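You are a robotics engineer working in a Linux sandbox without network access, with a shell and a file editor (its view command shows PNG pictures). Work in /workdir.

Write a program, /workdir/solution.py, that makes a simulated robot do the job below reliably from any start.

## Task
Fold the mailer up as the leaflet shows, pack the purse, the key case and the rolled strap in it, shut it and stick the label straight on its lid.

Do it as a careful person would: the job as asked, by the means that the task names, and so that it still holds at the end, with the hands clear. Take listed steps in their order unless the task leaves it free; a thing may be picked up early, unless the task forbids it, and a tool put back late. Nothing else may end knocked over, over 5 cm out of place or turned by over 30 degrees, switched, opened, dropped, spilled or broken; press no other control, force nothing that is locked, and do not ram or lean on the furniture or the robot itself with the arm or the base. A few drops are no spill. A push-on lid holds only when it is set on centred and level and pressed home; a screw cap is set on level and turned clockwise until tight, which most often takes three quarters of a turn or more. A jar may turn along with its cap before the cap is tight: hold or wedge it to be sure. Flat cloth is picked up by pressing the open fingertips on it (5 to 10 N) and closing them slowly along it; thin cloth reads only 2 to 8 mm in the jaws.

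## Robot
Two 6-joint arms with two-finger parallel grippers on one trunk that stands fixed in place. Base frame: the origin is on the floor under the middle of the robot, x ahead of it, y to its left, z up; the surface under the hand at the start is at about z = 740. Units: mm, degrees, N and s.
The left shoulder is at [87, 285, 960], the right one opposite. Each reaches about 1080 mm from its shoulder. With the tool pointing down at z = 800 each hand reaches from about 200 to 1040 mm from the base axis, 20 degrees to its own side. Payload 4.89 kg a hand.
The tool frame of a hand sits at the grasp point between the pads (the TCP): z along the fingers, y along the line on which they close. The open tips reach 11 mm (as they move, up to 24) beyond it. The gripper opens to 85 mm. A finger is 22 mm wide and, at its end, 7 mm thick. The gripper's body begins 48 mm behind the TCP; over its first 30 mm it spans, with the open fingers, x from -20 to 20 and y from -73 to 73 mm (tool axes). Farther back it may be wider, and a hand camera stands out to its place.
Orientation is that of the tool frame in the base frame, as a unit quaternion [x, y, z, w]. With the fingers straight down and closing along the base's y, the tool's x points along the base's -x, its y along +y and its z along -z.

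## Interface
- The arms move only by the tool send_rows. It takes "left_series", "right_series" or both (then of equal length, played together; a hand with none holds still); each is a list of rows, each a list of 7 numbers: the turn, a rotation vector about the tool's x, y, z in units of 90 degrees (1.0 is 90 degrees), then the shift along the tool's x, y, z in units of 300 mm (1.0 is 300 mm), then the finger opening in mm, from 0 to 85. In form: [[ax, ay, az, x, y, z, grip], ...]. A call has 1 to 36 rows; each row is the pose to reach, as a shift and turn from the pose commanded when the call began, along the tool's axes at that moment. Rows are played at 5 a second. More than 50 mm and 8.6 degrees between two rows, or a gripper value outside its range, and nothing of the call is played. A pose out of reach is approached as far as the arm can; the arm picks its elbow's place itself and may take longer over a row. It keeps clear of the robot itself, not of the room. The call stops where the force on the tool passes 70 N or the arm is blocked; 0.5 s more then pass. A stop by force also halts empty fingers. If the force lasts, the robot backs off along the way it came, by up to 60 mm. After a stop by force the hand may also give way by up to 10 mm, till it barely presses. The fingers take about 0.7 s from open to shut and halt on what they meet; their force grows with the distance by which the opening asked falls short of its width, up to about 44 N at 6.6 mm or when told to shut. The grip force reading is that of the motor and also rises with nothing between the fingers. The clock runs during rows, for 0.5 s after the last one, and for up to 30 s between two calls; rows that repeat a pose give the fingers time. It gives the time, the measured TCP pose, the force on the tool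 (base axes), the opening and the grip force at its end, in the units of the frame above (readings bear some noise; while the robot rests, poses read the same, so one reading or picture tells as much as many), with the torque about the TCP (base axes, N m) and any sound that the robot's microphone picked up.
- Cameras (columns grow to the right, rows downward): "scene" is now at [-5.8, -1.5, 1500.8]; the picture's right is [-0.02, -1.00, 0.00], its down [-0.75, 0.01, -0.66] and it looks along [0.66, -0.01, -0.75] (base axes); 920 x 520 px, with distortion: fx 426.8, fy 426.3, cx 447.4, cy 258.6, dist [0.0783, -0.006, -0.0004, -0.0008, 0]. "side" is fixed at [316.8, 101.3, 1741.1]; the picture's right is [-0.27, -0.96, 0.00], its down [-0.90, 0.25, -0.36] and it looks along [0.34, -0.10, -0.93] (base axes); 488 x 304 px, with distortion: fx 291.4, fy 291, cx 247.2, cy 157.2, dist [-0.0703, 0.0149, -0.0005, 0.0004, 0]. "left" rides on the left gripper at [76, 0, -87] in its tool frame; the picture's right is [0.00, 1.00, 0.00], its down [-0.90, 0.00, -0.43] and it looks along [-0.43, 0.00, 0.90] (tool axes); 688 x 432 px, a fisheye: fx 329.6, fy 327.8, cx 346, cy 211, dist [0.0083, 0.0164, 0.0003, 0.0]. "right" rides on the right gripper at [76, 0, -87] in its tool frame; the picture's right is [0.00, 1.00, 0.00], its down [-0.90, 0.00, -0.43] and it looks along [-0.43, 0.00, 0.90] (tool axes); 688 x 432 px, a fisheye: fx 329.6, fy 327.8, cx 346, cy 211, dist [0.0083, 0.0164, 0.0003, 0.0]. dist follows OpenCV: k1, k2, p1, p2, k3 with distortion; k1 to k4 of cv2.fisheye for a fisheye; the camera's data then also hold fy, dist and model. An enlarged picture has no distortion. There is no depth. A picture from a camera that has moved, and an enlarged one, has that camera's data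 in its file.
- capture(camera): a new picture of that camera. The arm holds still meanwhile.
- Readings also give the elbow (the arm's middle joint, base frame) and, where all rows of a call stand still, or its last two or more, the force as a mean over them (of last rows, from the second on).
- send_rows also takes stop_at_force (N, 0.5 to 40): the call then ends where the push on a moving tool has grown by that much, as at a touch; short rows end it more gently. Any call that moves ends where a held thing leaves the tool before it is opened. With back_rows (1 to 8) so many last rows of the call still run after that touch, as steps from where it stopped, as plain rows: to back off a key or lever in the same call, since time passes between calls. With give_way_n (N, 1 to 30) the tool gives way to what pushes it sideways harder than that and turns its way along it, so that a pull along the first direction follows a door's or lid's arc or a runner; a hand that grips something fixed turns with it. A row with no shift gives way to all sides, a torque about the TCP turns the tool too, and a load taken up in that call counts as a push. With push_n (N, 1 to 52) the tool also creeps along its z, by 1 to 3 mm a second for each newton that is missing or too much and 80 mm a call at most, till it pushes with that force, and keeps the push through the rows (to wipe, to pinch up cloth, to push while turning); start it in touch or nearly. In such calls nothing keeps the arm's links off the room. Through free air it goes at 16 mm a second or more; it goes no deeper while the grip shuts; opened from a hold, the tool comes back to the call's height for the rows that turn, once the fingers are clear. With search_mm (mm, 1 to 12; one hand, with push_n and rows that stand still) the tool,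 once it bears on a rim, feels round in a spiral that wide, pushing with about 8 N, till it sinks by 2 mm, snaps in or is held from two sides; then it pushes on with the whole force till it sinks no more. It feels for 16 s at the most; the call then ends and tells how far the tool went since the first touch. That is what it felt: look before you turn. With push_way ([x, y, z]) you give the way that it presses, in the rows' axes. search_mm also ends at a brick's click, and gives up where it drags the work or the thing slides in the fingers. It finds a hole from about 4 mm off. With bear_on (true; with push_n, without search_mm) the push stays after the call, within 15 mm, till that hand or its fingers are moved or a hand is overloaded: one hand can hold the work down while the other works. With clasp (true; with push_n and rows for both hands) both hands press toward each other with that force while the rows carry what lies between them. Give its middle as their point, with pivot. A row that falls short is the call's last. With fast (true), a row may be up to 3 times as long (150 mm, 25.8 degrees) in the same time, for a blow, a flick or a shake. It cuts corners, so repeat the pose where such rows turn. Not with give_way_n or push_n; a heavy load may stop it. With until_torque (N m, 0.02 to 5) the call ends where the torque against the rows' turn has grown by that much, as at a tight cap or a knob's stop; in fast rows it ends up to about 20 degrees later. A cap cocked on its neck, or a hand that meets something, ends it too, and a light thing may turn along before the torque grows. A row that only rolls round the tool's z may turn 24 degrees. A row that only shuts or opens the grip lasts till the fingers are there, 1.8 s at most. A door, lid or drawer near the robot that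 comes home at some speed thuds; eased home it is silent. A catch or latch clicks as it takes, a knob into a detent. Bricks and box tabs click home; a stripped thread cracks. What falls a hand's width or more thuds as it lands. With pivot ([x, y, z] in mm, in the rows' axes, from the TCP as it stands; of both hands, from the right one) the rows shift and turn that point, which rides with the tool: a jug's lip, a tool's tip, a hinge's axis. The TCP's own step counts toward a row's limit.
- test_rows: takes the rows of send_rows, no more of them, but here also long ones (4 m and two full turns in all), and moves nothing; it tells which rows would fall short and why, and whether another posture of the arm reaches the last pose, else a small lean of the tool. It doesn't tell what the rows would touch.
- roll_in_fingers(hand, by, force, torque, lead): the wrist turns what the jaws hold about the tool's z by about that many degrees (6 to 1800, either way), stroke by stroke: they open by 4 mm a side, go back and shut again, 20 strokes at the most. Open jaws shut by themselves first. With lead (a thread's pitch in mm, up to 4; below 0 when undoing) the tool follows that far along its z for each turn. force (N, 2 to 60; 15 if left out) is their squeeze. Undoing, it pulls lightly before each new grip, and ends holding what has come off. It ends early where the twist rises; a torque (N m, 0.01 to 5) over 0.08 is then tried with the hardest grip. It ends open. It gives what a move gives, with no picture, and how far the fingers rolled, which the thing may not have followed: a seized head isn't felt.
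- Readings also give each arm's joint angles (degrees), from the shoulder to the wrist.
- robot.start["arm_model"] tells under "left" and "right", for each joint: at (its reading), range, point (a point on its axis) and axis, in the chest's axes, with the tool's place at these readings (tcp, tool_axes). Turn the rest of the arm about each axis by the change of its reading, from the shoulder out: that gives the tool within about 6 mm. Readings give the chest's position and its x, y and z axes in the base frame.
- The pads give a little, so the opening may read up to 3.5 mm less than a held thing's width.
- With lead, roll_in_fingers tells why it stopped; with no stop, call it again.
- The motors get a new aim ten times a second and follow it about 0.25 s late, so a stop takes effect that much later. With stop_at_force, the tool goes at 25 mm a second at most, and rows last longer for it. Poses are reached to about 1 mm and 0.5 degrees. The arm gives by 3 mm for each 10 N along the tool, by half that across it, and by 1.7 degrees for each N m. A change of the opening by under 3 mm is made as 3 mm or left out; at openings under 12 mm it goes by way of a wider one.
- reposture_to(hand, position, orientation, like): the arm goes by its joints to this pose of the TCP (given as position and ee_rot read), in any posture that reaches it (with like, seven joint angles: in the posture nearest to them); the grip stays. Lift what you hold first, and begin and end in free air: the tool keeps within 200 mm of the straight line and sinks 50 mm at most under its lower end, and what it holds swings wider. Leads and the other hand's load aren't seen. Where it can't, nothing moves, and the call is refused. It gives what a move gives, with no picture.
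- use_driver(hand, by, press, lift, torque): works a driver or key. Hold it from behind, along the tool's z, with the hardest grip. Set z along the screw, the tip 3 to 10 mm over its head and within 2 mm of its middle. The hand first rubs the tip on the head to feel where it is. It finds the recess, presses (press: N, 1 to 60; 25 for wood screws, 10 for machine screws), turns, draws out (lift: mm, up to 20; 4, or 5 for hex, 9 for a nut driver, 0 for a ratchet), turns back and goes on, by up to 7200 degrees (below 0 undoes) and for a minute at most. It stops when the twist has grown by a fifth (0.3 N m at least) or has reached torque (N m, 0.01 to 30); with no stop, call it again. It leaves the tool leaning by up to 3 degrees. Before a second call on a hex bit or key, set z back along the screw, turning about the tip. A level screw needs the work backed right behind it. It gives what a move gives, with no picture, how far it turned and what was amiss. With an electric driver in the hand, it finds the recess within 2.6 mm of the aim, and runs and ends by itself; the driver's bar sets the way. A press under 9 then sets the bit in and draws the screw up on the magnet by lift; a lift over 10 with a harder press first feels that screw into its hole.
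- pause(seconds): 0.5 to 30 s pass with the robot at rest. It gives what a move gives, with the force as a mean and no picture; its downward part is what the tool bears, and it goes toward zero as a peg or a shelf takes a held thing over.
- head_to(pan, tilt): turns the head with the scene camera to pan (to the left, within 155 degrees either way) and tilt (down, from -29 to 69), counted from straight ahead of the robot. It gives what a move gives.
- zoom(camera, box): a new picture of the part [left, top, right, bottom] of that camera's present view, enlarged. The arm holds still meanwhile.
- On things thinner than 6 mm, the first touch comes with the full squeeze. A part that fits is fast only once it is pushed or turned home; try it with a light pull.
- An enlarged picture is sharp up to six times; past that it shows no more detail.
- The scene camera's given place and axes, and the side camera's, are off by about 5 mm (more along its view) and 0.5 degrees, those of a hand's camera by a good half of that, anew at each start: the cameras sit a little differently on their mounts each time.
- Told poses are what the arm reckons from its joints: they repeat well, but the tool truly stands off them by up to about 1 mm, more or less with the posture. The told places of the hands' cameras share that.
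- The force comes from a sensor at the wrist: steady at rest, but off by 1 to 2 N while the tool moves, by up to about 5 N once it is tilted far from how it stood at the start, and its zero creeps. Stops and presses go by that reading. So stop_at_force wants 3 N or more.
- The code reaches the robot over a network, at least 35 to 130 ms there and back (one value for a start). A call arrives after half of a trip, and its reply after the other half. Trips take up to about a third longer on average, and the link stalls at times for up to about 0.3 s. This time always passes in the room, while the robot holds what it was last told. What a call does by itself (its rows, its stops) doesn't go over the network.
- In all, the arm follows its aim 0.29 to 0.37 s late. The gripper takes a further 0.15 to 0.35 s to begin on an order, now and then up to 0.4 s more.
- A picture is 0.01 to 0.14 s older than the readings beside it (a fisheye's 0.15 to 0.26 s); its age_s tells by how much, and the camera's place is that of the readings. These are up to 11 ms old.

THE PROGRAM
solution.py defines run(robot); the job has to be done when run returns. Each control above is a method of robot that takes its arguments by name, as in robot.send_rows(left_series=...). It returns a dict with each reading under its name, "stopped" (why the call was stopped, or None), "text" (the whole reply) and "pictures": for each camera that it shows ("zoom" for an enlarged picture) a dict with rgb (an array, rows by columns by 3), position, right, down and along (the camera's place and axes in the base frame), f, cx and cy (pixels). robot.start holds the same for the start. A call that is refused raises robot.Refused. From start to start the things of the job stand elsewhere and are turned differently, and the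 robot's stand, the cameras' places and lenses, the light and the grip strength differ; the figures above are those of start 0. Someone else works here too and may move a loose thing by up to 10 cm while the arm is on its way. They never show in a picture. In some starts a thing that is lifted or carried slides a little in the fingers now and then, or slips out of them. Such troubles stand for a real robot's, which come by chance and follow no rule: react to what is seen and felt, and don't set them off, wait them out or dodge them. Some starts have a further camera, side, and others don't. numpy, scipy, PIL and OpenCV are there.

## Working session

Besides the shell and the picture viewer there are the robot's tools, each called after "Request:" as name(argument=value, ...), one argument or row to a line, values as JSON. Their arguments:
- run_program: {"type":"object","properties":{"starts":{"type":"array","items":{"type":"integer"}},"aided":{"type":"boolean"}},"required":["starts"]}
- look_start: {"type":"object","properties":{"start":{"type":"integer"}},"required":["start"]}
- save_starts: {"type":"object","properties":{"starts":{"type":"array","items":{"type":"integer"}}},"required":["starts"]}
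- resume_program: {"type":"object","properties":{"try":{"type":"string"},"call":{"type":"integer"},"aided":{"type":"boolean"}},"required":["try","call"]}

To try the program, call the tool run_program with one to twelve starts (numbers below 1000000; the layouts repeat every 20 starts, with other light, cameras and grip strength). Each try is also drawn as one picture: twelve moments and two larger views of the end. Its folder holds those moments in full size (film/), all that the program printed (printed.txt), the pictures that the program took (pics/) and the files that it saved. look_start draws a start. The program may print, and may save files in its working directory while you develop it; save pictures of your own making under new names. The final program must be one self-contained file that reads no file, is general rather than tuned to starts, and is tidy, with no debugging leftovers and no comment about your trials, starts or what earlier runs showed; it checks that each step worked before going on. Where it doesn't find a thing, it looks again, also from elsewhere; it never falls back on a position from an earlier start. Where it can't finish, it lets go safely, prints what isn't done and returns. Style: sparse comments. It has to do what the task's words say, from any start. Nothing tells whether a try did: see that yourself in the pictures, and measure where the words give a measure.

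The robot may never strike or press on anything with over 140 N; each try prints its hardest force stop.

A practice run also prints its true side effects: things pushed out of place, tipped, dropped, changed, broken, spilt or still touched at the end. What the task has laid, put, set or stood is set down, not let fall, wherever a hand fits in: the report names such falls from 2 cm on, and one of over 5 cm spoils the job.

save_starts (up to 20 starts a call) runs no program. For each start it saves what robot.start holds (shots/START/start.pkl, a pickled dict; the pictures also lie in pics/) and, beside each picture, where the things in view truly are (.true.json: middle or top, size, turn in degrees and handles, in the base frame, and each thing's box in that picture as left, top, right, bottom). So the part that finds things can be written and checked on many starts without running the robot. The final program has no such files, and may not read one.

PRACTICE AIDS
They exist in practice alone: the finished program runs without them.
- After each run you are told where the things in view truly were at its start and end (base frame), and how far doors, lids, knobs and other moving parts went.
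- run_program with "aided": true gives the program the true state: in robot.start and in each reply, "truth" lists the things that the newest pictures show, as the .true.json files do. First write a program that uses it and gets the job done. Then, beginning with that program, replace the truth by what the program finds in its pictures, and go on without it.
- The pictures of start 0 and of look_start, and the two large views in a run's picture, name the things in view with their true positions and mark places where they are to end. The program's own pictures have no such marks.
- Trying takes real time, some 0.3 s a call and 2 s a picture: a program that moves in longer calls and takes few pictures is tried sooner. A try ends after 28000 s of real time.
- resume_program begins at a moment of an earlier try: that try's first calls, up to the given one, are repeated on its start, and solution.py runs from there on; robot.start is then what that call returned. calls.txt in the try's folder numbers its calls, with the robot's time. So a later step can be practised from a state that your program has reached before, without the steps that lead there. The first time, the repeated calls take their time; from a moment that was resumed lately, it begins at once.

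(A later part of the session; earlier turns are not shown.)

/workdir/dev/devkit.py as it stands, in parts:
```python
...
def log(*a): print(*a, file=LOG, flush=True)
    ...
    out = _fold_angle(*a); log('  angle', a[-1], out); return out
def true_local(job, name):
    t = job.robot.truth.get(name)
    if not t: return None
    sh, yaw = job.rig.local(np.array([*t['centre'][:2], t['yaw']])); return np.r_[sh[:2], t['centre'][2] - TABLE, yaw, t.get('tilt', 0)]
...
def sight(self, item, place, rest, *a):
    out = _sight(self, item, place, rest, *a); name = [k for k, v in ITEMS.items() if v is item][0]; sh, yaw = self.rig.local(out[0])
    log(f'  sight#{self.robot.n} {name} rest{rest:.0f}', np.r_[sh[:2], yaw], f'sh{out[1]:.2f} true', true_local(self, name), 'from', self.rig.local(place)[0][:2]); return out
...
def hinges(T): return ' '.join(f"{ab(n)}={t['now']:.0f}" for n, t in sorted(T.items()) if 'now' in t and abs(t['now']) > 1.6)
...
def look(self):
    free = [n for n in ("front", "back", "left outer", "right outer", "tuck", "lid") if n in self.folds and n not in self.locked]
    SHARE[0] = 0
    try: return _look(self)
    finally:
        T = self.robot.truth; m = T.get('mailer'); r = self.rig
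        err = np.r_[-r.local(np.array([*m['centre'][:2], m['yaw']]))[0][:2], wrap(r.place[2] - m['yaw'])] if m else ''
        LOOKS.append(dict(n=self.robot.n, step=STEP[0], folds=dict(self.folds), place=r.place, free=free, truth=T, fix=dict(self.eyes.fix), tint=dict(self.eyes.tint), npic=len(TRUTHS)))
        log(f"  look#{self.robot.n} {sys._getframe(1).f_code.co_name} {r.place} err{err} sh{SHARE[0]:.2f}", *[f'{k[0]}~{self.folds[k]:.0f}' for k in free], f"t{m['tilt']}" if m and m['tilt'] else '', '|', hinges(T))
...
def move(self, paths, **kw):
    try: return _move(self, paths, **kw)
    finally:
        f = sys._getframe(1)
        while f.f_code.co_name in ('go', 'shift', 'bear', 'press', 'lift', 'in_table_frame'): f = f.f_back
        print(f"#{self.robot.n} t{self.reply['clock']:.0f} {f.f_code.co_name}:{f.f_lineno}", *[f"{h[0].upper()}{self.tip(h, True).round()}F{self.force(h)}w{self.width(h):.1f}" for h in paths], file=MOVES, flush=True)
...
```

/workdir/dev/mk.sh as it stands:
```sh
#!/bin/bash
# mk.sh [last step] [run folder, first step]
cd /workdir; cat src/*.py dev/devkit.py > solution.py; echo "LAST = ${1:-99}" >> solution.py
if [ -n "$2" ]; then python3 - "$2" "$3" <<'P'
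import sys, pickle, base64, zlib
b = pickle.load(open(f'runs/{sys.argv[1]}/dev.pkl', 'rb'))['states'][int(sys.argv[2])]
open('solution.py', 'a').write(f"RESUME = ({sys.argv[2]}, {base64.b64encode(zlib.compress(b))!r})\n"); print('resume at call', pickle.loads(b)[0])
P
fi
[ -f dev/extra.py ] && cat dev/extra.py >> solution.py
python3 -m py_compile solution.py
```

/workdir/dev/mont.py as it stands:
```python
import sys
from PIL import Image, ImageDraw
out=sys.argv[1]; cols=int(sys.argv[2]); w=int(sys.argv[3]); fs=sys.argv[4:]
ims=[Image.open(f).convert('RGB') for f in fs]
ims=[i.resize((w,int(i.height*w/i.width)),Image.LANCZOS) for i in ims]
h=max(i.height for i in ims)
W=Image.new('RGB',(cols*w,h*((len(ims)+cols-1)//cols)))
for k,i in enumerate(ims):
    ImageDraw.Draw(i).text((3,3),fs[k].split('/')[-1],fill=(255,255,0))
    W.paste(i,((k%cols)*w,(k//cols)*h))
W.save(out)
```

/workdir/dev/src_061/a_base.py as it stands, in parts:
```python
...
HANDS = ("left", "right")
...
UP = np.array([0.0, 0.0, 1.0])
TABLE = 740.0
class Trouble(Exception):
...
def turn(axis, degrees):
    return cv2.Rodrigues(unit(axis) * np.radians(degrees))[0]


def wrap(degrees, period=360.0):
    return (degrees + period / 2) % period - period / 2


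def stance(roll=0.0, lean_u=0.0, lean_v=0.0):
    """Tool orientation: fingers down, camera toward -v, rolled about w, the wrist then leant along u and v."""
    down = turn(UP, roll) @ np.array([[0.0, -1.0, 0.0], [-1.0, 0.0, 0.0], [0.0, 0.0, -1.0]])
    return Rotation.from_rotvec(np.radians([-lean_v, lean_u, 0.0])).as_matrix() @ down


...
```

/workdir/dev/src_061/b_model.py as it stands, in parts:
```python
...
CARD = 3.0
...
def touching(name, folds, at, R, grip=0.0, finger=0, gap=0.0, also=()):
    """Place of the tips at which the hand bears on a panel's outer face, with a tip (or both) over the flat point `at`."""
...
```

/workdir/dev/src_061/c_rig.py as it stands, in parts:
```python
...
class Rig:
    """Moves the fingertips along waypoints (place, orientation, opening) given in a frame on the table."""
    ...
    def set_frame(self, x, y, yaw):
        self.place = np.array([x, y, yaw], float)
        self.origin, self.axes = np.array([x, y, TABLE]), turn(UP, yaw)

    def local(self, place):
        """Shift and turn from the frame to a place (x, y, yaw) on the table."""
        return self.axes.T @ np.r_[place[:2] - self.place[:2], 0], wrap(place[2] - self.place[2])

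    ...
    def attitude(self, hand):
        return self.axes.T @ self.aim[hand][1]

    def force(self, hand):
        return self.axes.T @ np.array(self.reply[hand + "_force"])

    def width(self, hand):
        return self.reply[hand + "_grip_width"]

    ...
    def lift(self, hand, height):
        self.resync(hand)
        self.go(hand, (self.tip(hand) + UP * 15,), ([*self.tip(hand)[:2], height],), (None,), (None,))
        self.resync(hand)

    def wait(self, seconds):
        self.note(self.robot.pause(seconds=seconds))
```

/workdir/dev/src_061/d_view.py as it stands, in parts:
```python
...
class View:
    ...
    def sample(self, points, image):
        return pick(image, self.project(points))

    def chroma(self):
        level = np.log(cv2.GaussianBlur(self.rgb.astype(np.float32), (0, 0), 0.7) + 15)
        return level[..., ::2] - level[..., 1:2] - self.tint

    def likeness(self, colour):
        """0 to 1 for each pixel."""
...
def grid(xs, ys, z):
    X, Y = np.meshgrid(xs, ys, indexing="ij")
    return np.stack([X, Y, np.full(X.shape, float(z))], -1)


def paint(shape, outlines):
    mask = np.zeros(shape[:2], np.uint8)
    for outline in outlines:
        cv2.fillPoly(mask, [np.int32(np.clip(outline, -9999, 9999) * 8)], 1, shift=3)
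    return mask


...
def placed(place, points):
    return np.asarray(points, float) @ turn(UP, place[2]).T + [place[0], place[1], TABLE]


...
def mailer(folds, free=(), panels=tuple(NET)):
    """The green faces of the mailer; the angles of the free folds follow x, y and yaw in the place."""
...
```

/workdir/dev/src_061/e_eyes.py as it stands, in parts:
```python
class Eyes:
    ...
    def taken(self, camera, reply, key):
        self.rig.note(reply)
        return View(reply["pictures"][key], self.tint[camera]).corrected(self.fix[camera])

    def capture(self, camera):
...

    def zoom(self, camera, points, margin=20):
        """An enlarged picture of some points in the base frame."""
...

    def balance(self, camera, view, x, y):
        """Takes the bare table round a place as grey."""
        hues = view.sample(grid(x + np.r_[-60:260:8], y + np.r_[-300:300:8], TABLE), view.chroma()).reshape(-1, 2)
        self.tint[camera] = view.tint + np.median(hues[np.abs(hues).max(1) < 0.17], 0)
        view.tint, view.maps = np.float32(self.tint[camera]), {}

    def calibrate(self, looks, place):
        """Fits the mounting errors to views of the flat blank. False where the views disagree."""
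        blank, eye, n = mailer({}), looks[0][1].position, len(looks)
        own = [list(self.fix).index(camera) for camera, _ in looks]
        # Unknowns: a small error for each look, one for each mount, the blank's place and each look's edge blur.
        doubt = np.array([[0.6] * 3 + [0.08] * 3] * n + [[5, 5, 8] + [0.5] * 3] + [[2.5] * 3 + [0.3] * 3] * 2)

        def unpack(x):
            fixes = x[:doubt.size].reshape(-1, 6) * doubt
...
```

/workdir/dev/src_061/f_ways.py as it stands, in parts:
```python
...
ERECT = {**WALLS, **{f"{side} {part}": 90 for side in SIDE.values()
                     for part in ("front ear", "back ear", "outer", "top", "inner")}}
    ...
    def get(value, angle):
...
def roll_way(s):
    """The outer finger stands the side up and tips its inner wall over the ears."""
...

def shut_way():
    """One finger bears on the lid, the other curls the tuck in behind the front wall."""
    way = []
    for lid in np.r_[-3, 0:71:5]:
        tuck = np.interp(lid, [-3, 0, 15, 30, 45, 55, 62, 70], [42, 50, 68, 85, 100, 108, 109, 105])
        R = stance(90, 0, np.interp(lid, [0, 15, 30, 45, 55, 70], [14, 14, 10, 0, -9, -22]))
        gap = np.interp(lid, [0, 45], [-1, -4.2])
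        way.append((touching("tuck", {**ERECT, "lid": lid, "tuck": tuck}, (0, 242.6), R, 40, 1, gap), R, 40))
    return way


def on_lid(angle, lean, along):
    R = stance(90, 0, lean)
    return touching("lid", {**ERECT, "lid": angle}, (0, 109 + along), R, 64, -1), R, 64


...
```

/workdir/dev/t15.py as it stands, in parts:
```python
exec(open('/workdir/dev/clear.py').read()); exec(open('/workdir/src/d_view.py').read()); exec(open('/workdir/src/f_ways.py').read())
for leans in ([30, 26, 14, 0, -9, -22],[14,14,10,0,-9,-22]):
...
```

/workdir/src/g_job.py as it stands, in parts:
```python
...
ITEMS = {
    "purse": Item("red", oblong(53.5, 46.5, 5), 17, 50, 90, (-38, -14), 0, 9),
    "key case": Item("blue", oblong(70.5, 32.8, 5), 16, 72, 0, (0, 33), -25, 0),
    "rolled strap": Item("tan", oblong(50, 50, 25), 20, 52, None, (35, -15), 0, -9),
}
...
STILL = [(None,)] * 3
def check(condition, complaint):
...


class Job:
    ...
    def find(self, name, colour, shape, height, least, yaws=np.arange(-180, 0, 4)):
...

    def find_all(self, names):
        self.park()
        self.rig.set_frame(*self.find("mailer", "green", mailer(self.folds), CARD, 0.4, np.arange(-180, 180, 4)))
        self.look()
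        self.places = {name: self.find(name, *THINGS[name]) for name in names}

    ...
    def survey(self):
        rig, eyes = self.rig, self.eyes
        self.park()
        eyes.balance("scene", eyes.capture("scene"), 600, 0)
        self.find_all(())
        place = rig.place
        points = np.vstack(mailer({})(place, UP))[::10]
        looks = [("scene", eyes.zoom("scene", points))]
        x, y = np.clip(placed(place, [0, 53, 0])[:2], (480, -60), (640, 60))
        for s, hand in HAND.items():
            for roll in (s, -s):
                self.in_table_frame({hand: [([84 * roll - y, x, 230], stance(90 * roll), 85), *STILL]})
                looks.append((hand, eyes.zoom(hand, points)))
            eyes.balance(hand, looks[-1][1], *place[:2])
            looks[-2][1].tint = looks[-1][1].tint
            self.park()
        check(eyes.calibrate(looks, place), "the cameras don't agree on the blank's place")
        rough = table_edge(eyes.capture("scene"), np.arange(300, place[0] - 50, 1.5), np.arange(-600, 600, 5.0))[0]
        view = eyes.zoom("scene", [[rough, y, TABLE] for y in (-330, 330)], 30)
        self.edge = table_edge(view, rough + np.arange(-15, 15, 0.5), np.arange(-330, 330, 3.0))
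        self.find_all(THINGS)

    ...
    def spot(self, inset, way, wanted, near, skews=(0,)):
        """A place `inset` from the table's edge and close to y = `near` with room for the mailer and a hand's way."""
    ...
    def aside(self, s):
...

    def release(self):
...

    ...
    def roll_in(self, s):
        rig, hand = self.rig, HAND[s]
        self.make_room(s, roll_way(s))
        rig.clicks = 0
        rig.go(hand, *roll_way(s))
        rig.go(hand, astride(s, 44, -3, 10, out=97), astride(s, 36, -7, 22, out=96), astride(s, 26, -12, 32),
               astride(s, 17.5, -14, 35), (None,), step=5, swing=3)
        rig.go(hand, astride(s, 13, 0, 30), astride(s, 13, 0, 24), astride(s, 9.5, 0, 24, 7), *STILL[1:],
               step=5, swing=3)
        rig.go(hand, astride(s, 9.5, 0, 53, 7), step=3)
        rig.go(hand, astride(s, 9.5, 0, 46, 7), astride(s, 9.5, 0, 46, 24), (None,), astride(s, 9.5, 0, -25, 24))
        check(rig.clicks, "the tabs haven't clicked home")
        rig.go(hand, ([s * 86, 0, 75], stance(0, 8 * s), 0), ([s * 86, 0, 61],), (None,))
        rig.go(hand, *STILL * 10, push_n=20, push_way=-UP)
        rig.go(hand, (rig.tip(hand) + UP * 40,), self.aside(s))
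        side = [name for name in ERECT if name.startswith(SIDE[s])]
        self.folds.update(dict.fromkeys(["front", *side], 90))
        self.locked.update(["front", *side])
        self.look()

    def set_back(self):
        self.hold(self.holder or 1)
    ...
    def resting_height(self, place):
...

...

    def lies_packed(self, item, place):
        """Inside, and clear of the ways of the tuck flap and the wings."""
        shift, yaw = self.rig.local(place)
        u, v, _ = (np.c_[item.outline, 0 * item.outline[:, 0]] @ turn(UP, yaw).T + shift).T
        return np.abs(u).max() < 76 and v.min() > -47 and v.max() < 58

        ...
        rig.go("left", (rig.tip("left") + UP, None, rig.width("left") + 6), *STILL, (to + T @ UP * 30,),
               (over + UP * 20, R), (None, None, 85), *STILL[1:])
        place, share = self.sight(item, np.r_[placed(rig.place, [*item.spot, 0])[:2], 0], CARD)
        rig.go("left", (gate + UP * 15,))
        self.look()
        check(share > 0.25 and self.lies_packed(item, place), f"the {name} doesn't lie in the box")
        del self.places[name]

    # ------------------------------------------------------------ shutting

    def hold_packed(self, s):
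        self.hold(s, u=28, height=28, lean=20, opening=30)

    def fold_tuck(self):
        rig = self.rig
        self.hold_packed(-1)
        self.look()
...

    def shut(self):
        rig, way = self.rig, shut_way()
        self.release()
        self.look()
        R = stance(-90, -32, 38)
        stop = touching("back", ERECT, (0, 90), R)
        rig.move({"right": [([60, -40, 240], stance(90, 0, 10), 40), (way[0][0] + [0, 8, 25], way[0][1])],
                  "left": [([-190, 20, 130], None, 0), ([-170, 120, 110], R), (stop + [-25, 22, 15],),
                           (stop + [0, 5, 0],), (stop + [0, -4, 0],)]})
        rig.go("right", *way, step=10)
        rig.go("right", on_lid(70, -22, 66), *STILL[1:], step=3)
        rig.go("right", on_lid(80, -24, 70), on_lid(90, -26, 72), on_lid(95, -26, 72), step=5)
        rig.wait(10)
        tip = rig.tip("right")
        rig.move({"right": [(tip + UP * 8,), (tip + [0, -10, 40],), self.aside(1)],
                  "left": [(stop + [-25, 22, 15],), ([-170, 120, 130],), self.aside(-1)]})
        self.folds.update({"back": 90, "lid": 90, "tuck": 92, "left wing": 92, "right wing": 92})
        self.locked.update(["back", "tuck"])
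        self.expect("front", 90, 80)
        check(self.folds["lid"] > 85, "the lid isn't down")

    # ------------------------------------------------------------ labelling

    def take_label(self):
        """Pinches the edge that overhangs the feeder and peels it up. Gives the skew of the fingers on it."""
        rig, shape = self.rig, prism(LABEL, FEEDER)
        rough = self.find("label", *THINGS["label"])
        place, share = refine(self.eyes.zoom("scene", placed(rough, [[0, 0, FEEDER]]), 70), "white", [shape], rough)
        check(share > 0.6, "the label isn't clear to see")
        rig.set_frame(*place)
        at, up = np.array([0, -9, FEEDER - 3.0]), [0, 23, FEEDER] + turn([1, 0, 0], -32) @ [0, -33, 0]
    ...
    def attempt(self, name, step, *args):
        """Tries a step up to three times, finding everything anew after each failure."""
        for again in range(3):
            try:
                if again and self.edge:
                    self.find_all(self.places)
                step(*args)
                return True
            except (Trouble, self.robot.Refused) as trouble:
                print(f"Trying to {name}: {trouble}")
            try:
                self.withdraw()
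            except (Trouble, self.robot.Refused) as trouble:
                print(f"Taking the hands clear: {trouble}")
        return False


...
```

Request:
resume_program(
  try="063_start2003",
  call=195,
  aided=true,
)

```text
start 2003: the program ran to its end; ended at 497 s after 29 calls; force stops 0; side effects: parcel lid is still touched; parcel flap is still touched; parcel back is still touched; picture: runs/064_start2003/film.png
truly, at the start (base frame, mm): mailer middle [564.0, -8.0, 741.0], turned -98.0 degrees; purse middle [680.0, 301.0, 758.0], turned 100.0 degrees; mailer inside top [567.0, -8.0, 743.0], turned -98.0 degrees; key case middle [595.0, 295.0, 758.0], turned 89.0 degrees; rolled strap middle [510.0, 288.0, 759.0], turned -86.0 degrees; label middle [642.0, -376.0, 815.0], turned -70.0 degrees; mailer right outer wall middle [547.0, -128.0, 741.0], turned to -0.0 degrees (shut 90.0, open 0.0); mailer right wall top middle [543.0, -158.0, 741.0], turned to 0.0 degrees (shut 90.0, open 0.0); mailer right inner wall middle [539.0, -188.0, 741.0], turned to 0.0 degrees (shut 90.0, open 0.0); mailer right front ear middle [469.0, -110.0, 741.0], turned to -0.0 degrees (shut 90.0, open 0.0); mailer right back ear middle [628.0, -131.0, 741.0], turned to 0.0 degrees (shut 90.0, open 0.0); order board middle [595.0, 295.0, 744.0], turned 94.0 degrees; mailer front wall middle [483.0, 3.0, 741.0], turned to 0.0 degrees (shut 90.0, open 0.0); mailer back wall middle [644.0, -19.0, 741.0], turned to -0.0 degrees (shut 90.0, open 0.0); mailer right lid wing middle [711.0, -130.0, 741.0], turned to 0.0 degrees (shut 90.0, open 0.0); mailer left inner wall middle [588.0, 173.0, 741.0], turned to 0.0 degrees (shut 90.0, open 0.0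)
truly, at the end (base frame, mm): mailer middle [511.0, 8.0, 741.0], turned -88.0 degrees; purse middle [497.0, 46.0, 752.0], turned -178.0 degrees; mailer inside top [515.0, 8.0, 743.0], turned -88.0 degrees; key case middle [545.0, 9.0, 752.0], turned 92.0 degrees; rolled strap middle [498.0, -26.0, 753.0], turned -77.0 degrees; label middle [642.0, -376.0, 815.0], turned -70.0 degrees; mailer tuck flap middle [465.0, 6.0, 820.0], turned to 104.2 degrees (shut 90.0, open 0.0); mailer back wall middle [564.0, 10.0, 769.0], turned to 91.4 degrees (shut 90.0, open 0.0); mailer lid middle [517.0, 8.0, 820.0], turned to 61.6 degrees (shut 90.0, open 0.0); mailer front wall middle [457.0, 6.0, 769.0], turned to 90.9 degrees (shut 90.0, open 0.0); mailer right lid wing middle [510.0, -73.0, 803.0], turned to 93.6 degrees (shut 90.0, open 0.0); mailer left back ear middle [537.0, 99.0, 767.0], turned to 89.5 degrees (shut 90.0, open 0.0); mailer left lid wing middle [504.0, 88.0, 803.0], turned to 95.1 degrees (shut 90.0, open 0.0); mailer right wall top middle [514.0, -82.0, 796.0], turned to 93.3 degrees (shut 90.0, open 0.0); mailer left wall top middle [507.0, 98.0, 796.0], turned to 93.3 degrees (shut 90.0, open 0.0); mailer left inner wall middle [507.0, 94.0, 769.0], turned to 86.0 degrees (shut 90.0, open 0.0)
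truly, parts that move: mailer right outer wall turns from 90 (shut) to 0 (open) degrees: -0 at the start, -0 to 90.4 on the way, 89.5 at the end; mailer right wall top turns from 90 (shut) to 0 (open) degrees: 0 at the start, 0 to 94.7 on the way, 93.3 at the end; mailer right inner wall turns from 90 (shut) to 0 (open) degrees: 0 at the start, 0 to 112.3 on the way, 85.9 at the end; mailer right front ear turns from 90 (shut) to 0 (open) degrees: -0 at the start, -20.7 to 90 on the way, 89.5 at the end; mailer right back ear turns from 90 (shut) to 0 (open) degrees: 0 at the start, -33.7 to 90 on the way, 89.5 at the end; mailer front wall turns from 90 (shut) to 0 (open) degrees: 0 at the start, 0 to 143.7 on the way, 90.9 at the end; mailer back wall turns from 90 (shut) to 0 (open) degrees: -0 at the start, -0 to 149.5 on the way, 91.4 at the end; mailer right lid wing turns from 90 (shut) to 0 (open) degrees: 0 at the start, 0 to 161.3 on the way, 93.6 at the end
```

```bash
cd /workdir && cut -c1-240 runs/064_start2003/log.txt; ls runs/064_start2003/pics/*zoom.png | wc -l;  python3 dev/mont.py pics/m.png 4 400 $(ls runs/064_start2003/pics/*zoom.png | tail -8)
```

```text
== 20 shut the lid call 195 t470
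  look#197 shut [509.5   7.4 -88.2] err[ 0.7  1.5 -0.2] sh0.73 b~86 t~48  | lfe=90 liw=86 llw=95 low=90 lwt=93 rfe=90 riw=86 rlw=94 row=90 rwt=93
start box [-0.7 -2.5  1.   0.2  0. ] L[ 0.2 59.7 37.2]F[-1.1  0.9 -0.1]w0.0 R[  0.6  71.8 200.7]F[0.8 0.1 0.2]w40.5 bw=89 llw=95 rlw=94 tf=40
lid15 aim[  0.   20.6 155.3] box [-0.7 -2.5  1.   0.2  0. ] L[-0.3 60.  37.5]F[-1.2  1.2 -0.2]w0.0 R[  0.   18.9 154. ]F[0.1 0.4 4.2]w40.8 bw=91 llw=95 lid=17 rlw=94 tf=63
lid35 aim[  0.   -6.8 123. ] box [-0.6  0.5  1.   0.2  0. ] L[-0.4 60.4 37.5]F[-0.5  3.4 -0.8]w0.0 R[  0.3 -10.5 122.3]F[-0.8 -3.5  5.9]w41.5 bw=91 llw=95 lid=39 rlw=94 tf=83
lid45 aim[  0.  -13.3 106.7] box [-0.6  1.5  1.   0.2  0. ] L[-0.9 61.1 37.9]F[-1.1  4.7  0.8]w0.0 R[  0.8 -17.7 105.2]F[ 0.6 -4.8  5.2]w41.5 bw=91 fw=90 llw=95 lid=50 rlw=94 tf=96
lid50 aim[  0.  -15.8  99.5] box [-0.6  1.5  1.   0.2  0. ] L[-1.  61.2 37.9]F[-1.5  5.6 -0.4]w0.0 R[  0.6 -20.4  98.5]F[ 0.8 -5.3  4.6]w41.5 bw=91 fw=90 llw=95 lid=54 rlw=94 tf=99
lid55 aim[  0.  -17.4  92.4] box [-0.6  1.5  1.   0.2  0. ] L[-1.  61.4 37.9]F[-1.5  6.  -0.4]w0.0 R[  0.4 -22.6  91.2]F[ 1.8 -5.8  4.3]w42.0 bw=91 fw=90 llw=95 lid=59 rlw=94 tf=103
lid60 aim[  0.  -19.9  85.8] box [-0.6  1.5  1.   0.2  0. ] L[-1.1 61.6 38. ]F[-1.7  6.5 -0.1]w0.0 R[  0.8 -24.2  85.6]F[ 0.2 -5.9  5.7]w41.5 bw=91 fw=90 llw=95 lid=62 rlw=94 tf=104
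lid65 aim[  0.  -22.7  79. ] box [-0.6  1.5  1.   0.2  0. ] L[-1.1 61.3 38. ]F[-1.7  5.5  0.4]w0.0 R[  0.3 -26.1  80.3]F[ 1.6 -3.1 10.5]w42.8 bw=91 fw=90 llw=95 lid=62 rlw=94 tf=104
lid70 aim[  0.  -25.5  72.1] box [-0.6  1.5  1.   0.2  0. ] L[-0.9 61.2 38.2]F[-2.9  4.9 -1.1]w0.0 R[  0.4 -26.8  77.8]F[ 1.1  0.9 19.5]w44.8 bw=91 fw=91 llw=95 lid=62 rlw=94 tf=104
20
```

View /workdir/pics/m.png

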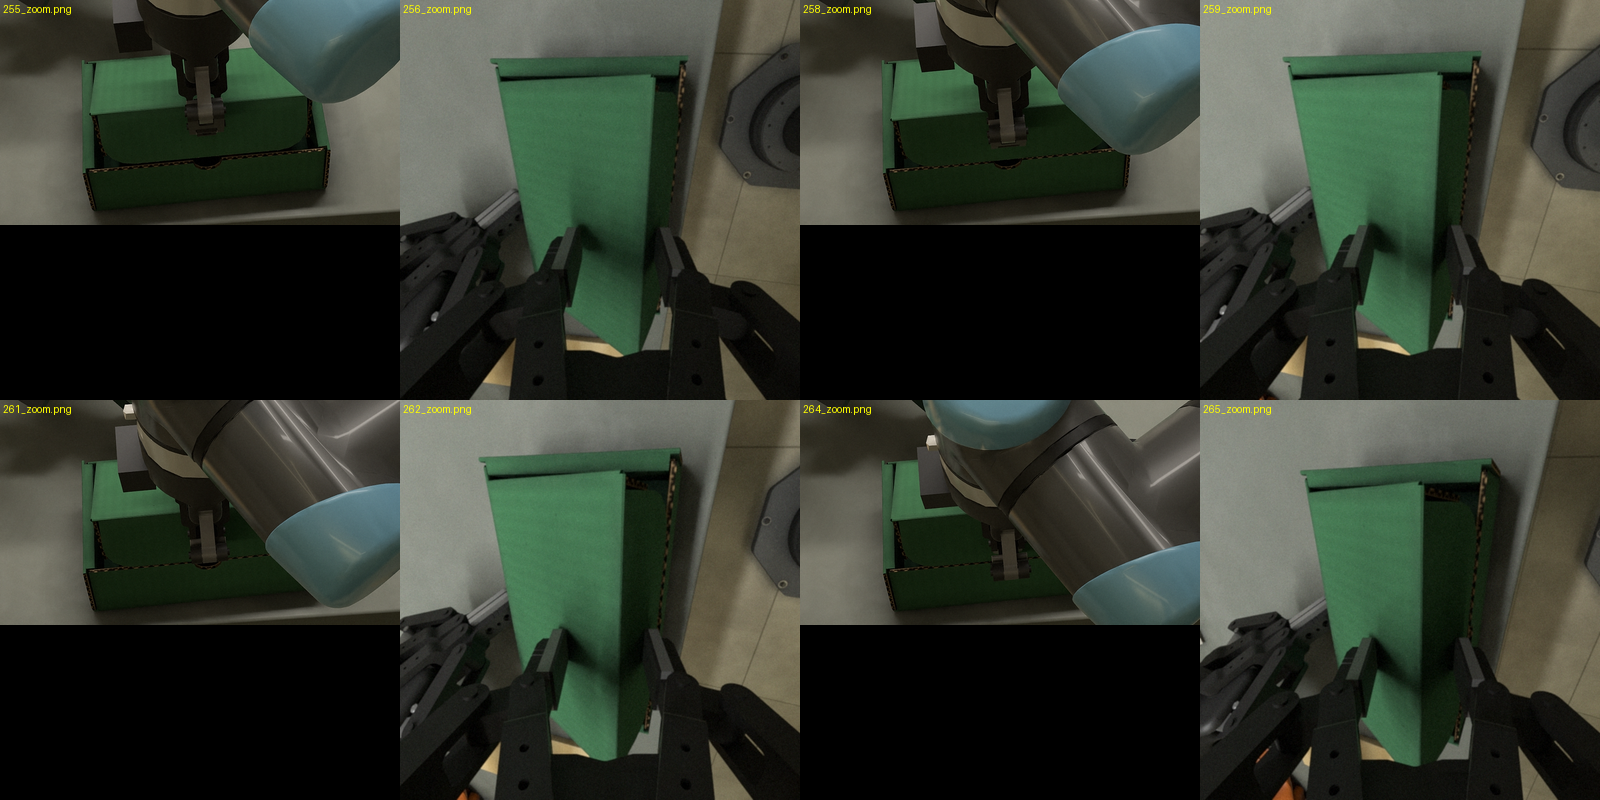

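```bash
cd /workdir && python3 - <<'E'
p='src/e_eyes.py'; s=open(p).read()
a=s.index('    def balance('); b=s.index('    def calibrate(')
s=s[:a]+'''    def balance(self, camera, view, bare):
        """Takes the colour at most of some points on the table as grey."""
        hues = view.sample(bare.reshape(-1, 3), view.chroma())
        hues = hues[hues.any(1)]
        gaps = np.abs(hues - np.median(hues, 0)).max(1)
        self.tint[camera] = view.tint + np.median(hues[gaps <= np.median(gaps)], 0)
        view.tint, view.maps = np.float32(self.tint[camera]), {}

'''+s[b:]
open(p,'w').write(s)

p='src/d_view.py'; s=open(p).read()
s+='''

def lid_angle(view, place, folds):
    """The angle at which the lid best fills the green of a view from the side."""
    def misfit(angle):
        faces = mailer({**folds, "lid": angle, "tuck": np.interp(angle, [62, 70], [48, 92])})(place, view.position)
        return np.abs(paint(view.rgb.shape, map(view.project, faces)) - view.likeness("green")).mean()
    return min(range(-9, 91, 3), key=misfit)
'''
open(p,'w').write(s)

p='src/f_ways.py'; s=open(p).read()
a=s.index('def shut_way('); b=s.index('def on_lid(')
s=s[:a]+'''def shut_way(start):
    """One finger bears on the lid, the other curls the tuck in behind the front wall."""
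    way, knots = [], [-3, 0, 15, 30, 45, 50, 55, 62, 70]
    for stage in np.r_[-3, 0:71:5]:
        lid = stage + start * np.interp(stage, [0, 45], [1, 0])
        tuck = np.interp(stage, knots, [42, 50, 68, 86, 106, 114, 117, 117, 111])
        R = stance(90, 0, np.interp(stage, knots, [11, 14, 29, 40, 45, 46, 46, 47, 48]) - lid)
        gap = np.interp(stage, [0, 45], [-1, -4.2])
        way.append((touching("tuck", {**ERECT, "lid": lid, "tuck": tuck}, (0, 242.6), R, 40, 1, gap), R, 40))
    return way


'''+s[b:]
open(p,'w').write(s)

p='src/g_job.py'; s=open(p).read()
s=s.replace('''eyes.balance("scene", eyes.capture("scene"), 600, 0)''','''eyes.balance("scene", eyes.capture("scene"), grid(np.r_[600:860:8], np.r_[-520:520:8], TABLE))''')
s=s.replace('''eyes.balance(hand, looks[-1][1], *place[:2])''','''eyes.balance(hand, looks[-1][1], placed(place, grid(np.r_[-205:-144:6, 145:206:6], np.r_[70:260:6], 0)))''')
s=s.replace('''        self.rig.set_frame(*self.find("mailer", "green", mailer(self.folds), CARD, 0.4, np.arange(-180, 180, 4)))
''','''        yaws = self.rig.place[2] + np.arange(-80, 81, 4)
        self.rig.set_frame(*self.find("mailer", "green", mailer(self.folds), CARD, 0.4, yaws))
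''')
s=s.replace('"right outer", "tuck", "lid")\n','"right outer", "tuck")\n')
s=s.replace("        rig.clicks = 0\n        rig.go(hand, *roll_way(s))","        rig.go(hand, *roll_way(s))")
s=s.replace('''        self.locked.update(["front", *side])
        self.look()
''','''        self.locked.update(["front", *side])
        self.look()
        rig.clicks = 0
''')

a=s.index('    def lies_packed('); b=s.index('    # ------------------------------------------------------------ shutting')
s=s[:a]+'''    def lies_packed(self, name):
        shift, yaw = self.rig.local(self.places[name])
        return (np.abs(ITEMS[name].outline @ turn(UP, yaw)[:2, :2].T + shift[:2]) < (88, 56)).all()

    def nudge(self, name):
        """Drags an item that lies against the box's wall to where it is packed or can be taken."""
        rig, item = self.rig, ITEMS[name]
        at = rig.local(self.places[name])[0]
        within = (np.abs(at[:2]) < (90, 54)).all()
        R = stance(0, 0, -20) if within else stance(90 * np.sign(at[0]), 15 * np.sign(at[0]))
        rig.go("left", (at + UP * 110, R, 0))
        rig.go("left", (at + UP * 10,), stop_at_force=3)
        goal = item.spot if within else (200 * np.sign(at[0]), at[1])
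        rig.go("left", *STILL, ([*goal, rig.tip("left")[2]],), step=8, push_n=4, push_way=-UP)
        rig.lift("left", 110)
        self.find_all(self.places)

    def grasp(self, name, depth):
        """Takes an item with the left fingertips at `depth` over its underside."""
        rig, item, place = self.rig, ITEMS[name], self.places[name]

        def pose(rise):
            shift, yaw = rig.local(place)
            spin = 0 if item.turn is None else wrap(yaw + item.turn, 180)
            return shift + UP * (self.resting_height(place) + depth + rise), turn(UP, spin) @ stance(0, 0, item.lean)

        for _ in range(3):
            rig.go("left", (*pose(85), min(85, item.width + 24)), *STILL[1:])
            before, (place, share) = place, self.sight(item, place, self.resting_height(place))
            check(share > 0.4, f"the {name} isn't where it was")
            if np.linalg.norm(place[:2] - before[:2]) < 12:
                break
        rig.go("left", pose(55), pose(25))
        check(not rig.go("left", pose(0), stop_at_force=8), f"the fingers came down on the {name}")
        rig.go("left", (None, None, item.width - 9), *STILL)
        check(abs(rig.width("left") - item.width + 2) < 6, f"the {name} isn't between the fingers")

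    def bring(self, name, *waypoints, **options):
        stopped = self.rig.go("left", *waypoints, carrying=True, **options) or ""
        check("held thing" not in stopped and self.rig.width("left") > ITEMS[name].width - 8,
              f"the {name} slipped from the fingers")

    def put_in(self, name):
        rig, item = self.rig, ITEMS[name]
        R, depth = stance(0, 0, item.lean), 6 - 0.04 * item.lean
        gate, over = np.array([-215, -25, 90]), np.array([item.spot[0] * 0.7, -14, 90])
        rig.go("left", (gate + UP * 55, R))
        self.grasp(name, depth)
        home, grasp = rig.tip("left"), rig.attitude("left")
        self.bring(name, (home + UP * 30,), ([*home[:2], 90],), (gate, R), (over,), *STILL[1:])
        held, share = self.sight(item, np.r_[placed(rig.place, over)[:2], 0], over[2] - depth, 45)
        slide = (rig.local(held)[0] - over) * [0, share > 0.3, 0]
        # Tilting about the outer edge sets that edge down first and keeps the hand off the side wall.
        T = turn([0, 1, 0], item.tilt)
        edge = np.array([item.spot[0] + np.sign(item.tilt) * (item.width / 2 - 4), item.spot[1], CARD])
        to = edge + T @ ([*item.spot, depth + CARD] - edge) - [0, max(slide[1], -5), 0]
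        if share > 0.3 and -8 < slide[1] < 18:
            self.bring(name, ([over[0], min(to[1], -10), 85], T @ R), (to + [-to[0] * 0.15, 0, 30],), (to + UP * 6,),
                       (to - UP * 4,), stop_at_force=4)
        if rig.tip("left")[2] > to[2] + 22:
            self.bring(name, (over, R), (gate,), ([*home[:2], 90], grasp), (home - grasp @ R.T @ slide + UP * 30,))
            raise Trouble(f"the {name} sits askew in the fingers")
        rig.go("left", (rig.tip("left") + UP, None, rig.width("left") + 6), *STILL, (to + T @ UP * 30,),
               (over + [0, 0, 20], R), (None, None, 85), *STILL[1:])
        self.places[name], share = self.sight(item, np.r_[placed(rig.place, [*item.spot, 0])[:2], 0], CARD)
        rig.go("left", (gate + UP * 15,))
        check(share > 0.25, f"the {name} isn't to be seen in the box")

    def pack(self, name):
        if not self.lies_packed(name) and (np.abs(self.rig.local(self.places[name])[0][:2]) < (170, 110)).all():
            self.nudge(name)
        if not self.lies_packed(name):
            self.put_in(name)
        check(self.lies_packed(name), f"the {name} doesn't lie in the box")
        self.look()
        del self.places[name]

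'''+s[b:]

a=s.index('    def shut(self):'); b=s.index('    # ------------------------------------------------------------ labelling')
s=s[:a]+'''    def shut(self):
        rig, way = self.rig, shut_way(self.folds.get("lid", 0))
        self.release()
        self.look()
        R = stance(-90, -32, 38)
        stop = touching("back", ERECT, (0, 90), R)
        rig.move({"right": [([60, -40, 240], stance(90, 0, 10), 40), (way[0][0] - way[0][1][:, 2] * 26, way[0][1])],
                  "left": [([-190, 20, 130], None, 0), ([-170, 120, 110], R), (stop + [-25, 22, 15],),
                           (stop + [0, 5, 0],), (stop + [0, -4, 0],)]})
        rig.go("right", *way[:-4], step=10)
        for deeper in (0, 3, 6):
            # The hand is borne up where the tuck comes down on the front wall.
            rig.go("right", *[(p + [0, deeper, 0], *rest) for p, *rest in way[-5:]], (None,), step=10)
            if rig.force("right")[2] < 11:
                rig.go("right", on_lid(70, -22, 66), *STILL[1:], step=3)
                rig.go("right", on_lid(80, -24, 70), on_lid(90, -26, 72), on_lid(95, -26, 72), step=5)
                rig.wait(10)
                break
        tip = rig.tip("right")
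        rig.move({"right": [(tip + UP * 8,), ([0, -50, 100],), ([0, -50, 170],), self.aside(1), *STILL[1:]],
                  "left": [(stop + [-25, 22, 15],), ([-170, 120, 130],), self.aside(-1)]})
        self.folds.update({"back": 90, "lid": 90, "tuck": 92, "left wing": 92, "right wing": 92})
        self.locked.update(["back", "tuck"])
        self.look()
        lid = lid_angle(self.eyes.zoom("right", placed(rig.place, [[0, 0, 70]]), 110), rig.place, self.folds)
        if lid < 84:
            self.folds.update(lid=lid, tuck=48)
            raise Trouble("the lid hasn't stayed down")

'''+s[b:]
s=s.replace('''        """Tries a step up to three times, finding everything anew after each failure."""
        for again in range(3):''','''        """Tries a step a few times, finding everything anew after each failure."""
        for again in range(6 if step == self.pack else 4):''')
open(p,'w').write(s)

p='dev/devkit.py'; s=open(p).read()
s=s.replace('"right outer", "tuck", "lid")','"right outer", "tuck")')
s=s.replace("def true_local(","""_lid_angle = lid_angle
def lid_angle(*a):
    out = _lid_angle(*a); log('  angle lid', out); return out
def peek(job, tag, cams=('scene',), keys=('lid', 'tuck', 'back wall', 'front wall')):
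    rig = job.rig; T = {}
    for c in cams:
        job.eyes.zoom(c, placed(rig.place, [[0, 0, 60]]), 110); T.update(job.robot.truth)
    job.robot.truth = T
    log(tag, 'box', true_local(job, 'mailer'), *[f"{h[0].upper()}{rig.tip(h, True)}F{rig.force(h)}w{rig.width(h):.1f}" for h in HANDS], hinges({k: v for k, v in T.items() if any(x in k for x in keys)}))
def true_local(""")
s=s.replace("'in_table_frame')","'in_table_frame', 'bring')")
open(p,'w').write(s)
E
cat > dev/extra.py <<'E'
_go = Rig.go
def go(self, hand, *w, **k):
    if sys._getframe(1).f_code.co_name == 'shut' and k.get('step') == 10 and len(w) == 6:
        for i, p in enumerate(w[:5]): _go(self, hand, p, **k); peek(JOB[0], f'{i}', ('scene', 'right'))
        return
    return _go(self, hand, *w, **k)
Rig.go = go
JOB = [0]
_at = Job.attempt
def attempt(self, *a):
    JOB[0] = self; r = _at(self, *a); self.rig.wait(20); peek(self, 'end', ('scene', 'right')); return r
Job.attempt = attempt
E
dev/mk.sh 20 063_start2003 20
```

```text
resume at call 195
```

Request:
resume_program(
  try="063_start2003",
  call=195,
  aided=true,
)

```text
start 2003: the program ran to its end; ended at 535 s after 28 calls; force stops 0; side effects: none; picture: runs/065_start2003/film.png
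truly, at the start (base frame, mm): mailer middle [564.0, -8.0, 741.0], turned -98.0 degrees; purse middle [680.0, 301.0, 758.0], turned 100.0 degrees; mailer inside top [567.0, -8.0, 743.0], turned -98.0 degrees; key case middle [595.0, 295.0, 758.0], turned 89.0 degrees; rolled strap middle [510.0, 288.0, 759.0], turned -86.0 degrees; label middle [642.0, -376.0, 815.0], turned -70.0 degrees; mailer right outer wall middle [547.0, -128.0, 741.0], turned to -0.0 degrees (shut 90.0, open 0.0); mailer right wall top middle [543.0, -158.0, 741.0], turned to 0.0 degrees (shut 90.0, open 0.0); mailer right inner wall middle [539.0, -188.0, 741.0], turned to 0.0 degrees (shut 90.0, open 0.0); mailer right front ear middle [469.0, -110.0, 741.0], turned to -0.0 degrees (shut 90.0, open 0.0); mailer right back ear middle [628.0, -131.0, 741.0], turned to 0.0 degrees (shut 90.0, open 0.0); order board middle [595.0, 295.0, 744.0], turned 94.0 degrees; mailer front wall middle [483.0, 3.0, 741.0], turned to 0.0 degrees (shut 90.0, open 0.0); mailer back wall middle [644.0, -19.0, 741.0], turned to -0.0 degrees (shut 90.0, open 0.0); mailer right lid wing middle [711.0, -130.0, 741.0], turned to 0.0 degrees (shut 90.0, open 0.0); mailer left inner wall middle [588.0, 173.0, 741.0], turned to 0.0 degrees (shut 90.0, open 0.0)
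truly, at the end (base frame, mm): mailer middle [500.0, 7.0, 741.0], turned -87.0 degrees; purse middle [487.0, 47.0, 752.0], turned -177.0 degrees; mailer inside top [504.0, 8.0, 743.0], turned -87.0 degrees; key case middle [535.0, 9.0, 752.0], turned 93.0 degrees; rolled strap middle [489.0, -28.0, 753.0], turned -76.0 degrees; label middle [642.0, -376.0, 815.0], turned -70.0 degrees; mailer left wall top middle [496.0, 98.0, 796.0], turned to 93.3 degrees (shut 90.0, open 0.0); mailer right wall top middle [504.0, -83.0, 796.0], turned to 93.3 degrees (shut 90.0, open 0.0); mailer right front ear middle [474.0, -84.0, 768.0], turned to 89.5 degrees (shut 90.0, open 0.0); mailer left front ear middle [466.0, 96.0, 768.0], turned to 89.5 degrees (shut 90.0, open 0.0); mailer left outer wall middle [496.0, 101.0, 769.0], turned to 89.5 degrees (shut 90.0, open 0.0); mailer right outer wall middle [504.0, -86.0, 769.0], turned to 89.5 degrees (shut 90.0, open 0.0); mailer left inner wall middle [496.0, 94.0, 769.0], turned to 86.0 degrees (shut 90.0, open 0.0); mailer right inner wall middle [504.0, -79.0, 769.0], turned to 86.0 degrees (shut 90.0, open 0.0); mailer left lid wing middle [497.0, 88.0, 774.0], turned to 95.0 degrees (shut 90.0, open 0.0); mailer right lid wing middle [504.0, -73.0, 774.0], turned to 93.5 degrees (shut 90.0, open 0.0)
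truly, parts that move: mailer right outer wall turns from 90 (shut) to 0 (open) degrees: -0 at the start, -0 to 89.5 on the way, 89.5 at the end; mailer right wall top turns from 90 (shut) to 0 (open) degrees: 0 at the start, 0 to 93.3 on the way, 93.3 at the end; mailer right inner wall turns from 90 (shut) to 0 (open) degrees: 0 at the start, 0 to 86 on the way, 86 at the end; mailer right front ear turns from 90 (shut) to 0 (open) degrees: -0 at the start, -0 to 89.5 on the way, 89.5 at the end; mailer right back ear turns from 90 (shut) to 0 (open) degrees: 0 at the start, 0 to 0 on the way, 0 at the end; mailer front wall turns from 90 (shut) to 0 (open) degrees: 0 at the start, 0 to 90.2 on the way, 89.3 at the end; mailer back wall turns from 90 (shut) to 0 (open) degrees: -0 at the start, -0 to 91.4 on the way, 91.2 at the end; mailer right lid wing turns from 90 (shut) to 0 (open) degrees: 0 at the start, 0 to 93.6 on the way, 93.5 at the end
```

```bash
cd /workdir && cut -c1-240 runs/065_start2003/log.txt; tail -5 runs/065_start2003/moves.txt | cut -c1-150;  python3 dev/mont.py pics/m.png 4 400 $(ls runs/065_start2003/pics/*zoom.png | tail -12 | sed -n '1,4p;9,12p')
```

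```text
== 20 shut the lid call 195 t470
  look#197 shut [509.6   7.3 -88.2] err[ 0.7  1.6 -0.2] sh0.74 b~86 t~48  | lfe=90 liw=86 llw=95 low=90 lwt=93 rfe=90 riw=86 rlw=94 row=90 rwt=93
0 box [-0.6  1.4  1.   0.2  0. ] L[-0.7 61.8 38.1]F[-1.3  5.6  0.1]w0.0 R[  0.3 -16.5  95.6]F[ 0.9 -6.5  5.2]w42.0 bw=91 fw=90 llw=95 lid=55 rlw=94 tf=112
1 box [-0.6  1.4  1.   0.2  0. ] L[-0.7 61.9 38.1]F[-1.3  5.6 -0.3]w0.0 R[  0.9 -17.6  89.8]F[ 2.4 -5.7  4.7]w41.5 bw=91 fw=90 llw=95 lid=59 rlw=94 tf=116
2 box [-0.6  1.4  1.   0.2  0. ] L[-0.7 61.9 38.2]F[-1.4  6.   0.3]w0.0 R[  0.8 -20.2  83.2]F[ 0.3 -5.1  3.7]w41.5 bw=91 fw=90 llw=95 lid=63 rlw=94 tf=116
3 box [-0.6  1.4  1.   0.2  0. ] L[-0.7 61.6 38.1]F[-1.6  5.   1.3]w0.0 R[  0.8 -23.2  76.8]F[ 0.7 -2.4  2.4]w41.2 bw=91 fw=90 llw=95 lid=64 rlw=94 tf=112
4 box [-0.7  0.4  1.   0.2  0. ] L[-0.6 60.6 38.1]F[-1.2  3.3  0.7]w0.0 R[  0.7 -26.1  70.8]F[ 0.7 -2.5  3.3]w42.0 bw=91 fw=90 llw=95 lid=68 rlw=94 tf=110
  look#219 shut [501.3   6.8 -87.5] err[ 0.2  1.3 -0.5] sh0.74  | lfe=90 liw=86 llw=95 low=90 lwt=93 rfe=90 riw=86 rlw=94 row=90 rwt=93
  angle lid 90
end box [-0.2 -1.3  1.   0.5  0. ] L[-201.1  -69.7  130.1]F[-0.4  0.7 -0.2]w0.0 R[199.3 -75.5 128.5]F[ 0.5 -0.2  0. ]w0.0 llw=95 rlw=94
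#209 t491 shut:1163 R[  1. -23.  77.]F[ 0.7 -2.4  2.4]w41.2
#212 t492 shut:1163 R[  1. -26.  71.]F[ 0.7 -2.5  3.3]w42.0
#215 t495 shut:1165 R[  1. -42.  68.]F[0.8 1.1 2.1]w64.5
#216 t498 shut:1166 R[  1. -53.  38.]F[ 2.2 -1.3 10.4]w65.5
#218 t513 shut:1170 R[200. -81. 128.]F[ 0.6 -0.   0.1]w0.0 L[-200.  -80.  130.]F[-0.2  0.6 -0.4]w0.0
```

View /workdir/pics/m.png

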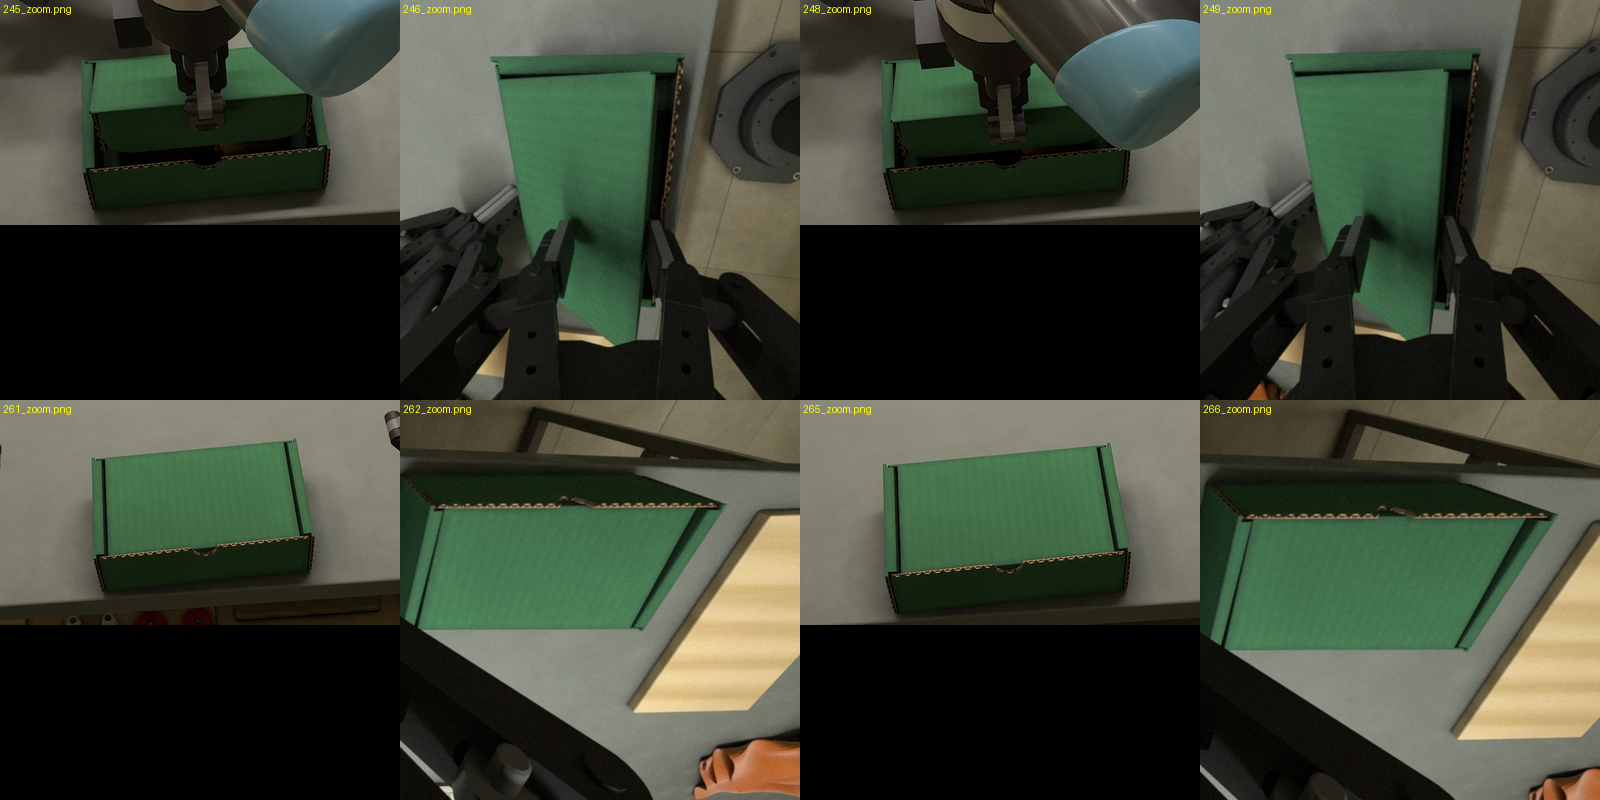

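```bash
cd /workdir && cat > dev/extra.py <<'E'
_sw = shut_way; N = [0]
def shut_way(start):
    N[0] += 1; way = _sw(start)
    return [(p + [0, -14 * min(1, i / 8), 0], *r) for i, (p, *r) in enumerate(way)] if N[0] == 1 else way
_go = Rig.go
def go(self, hand, *w, **k):
    if sys._getframe(1).f_code.co_name == 'shut' and k.get('step') == 10 and len(w) > 8 and N[0] > 1:
        for i in range(0, 12, 2): _go(self, hand, *w[i:i + 2], **k); peek(JOB[0], f'{i}', ('scene', 'right'))
        return
    return _go(self, hand, *w, **k)
Rig.go = go
JOB = [0]
_at = Job.attempt
def attempt(self, *a):
    JOB[0] = self; r = _at(self, *a); peek(self, 'end', ('scene', 'right')); return r
Job.attempt = attempt
E
dev/mk.sh 20 063_start2003 20
```

```text
resume at call 195
```

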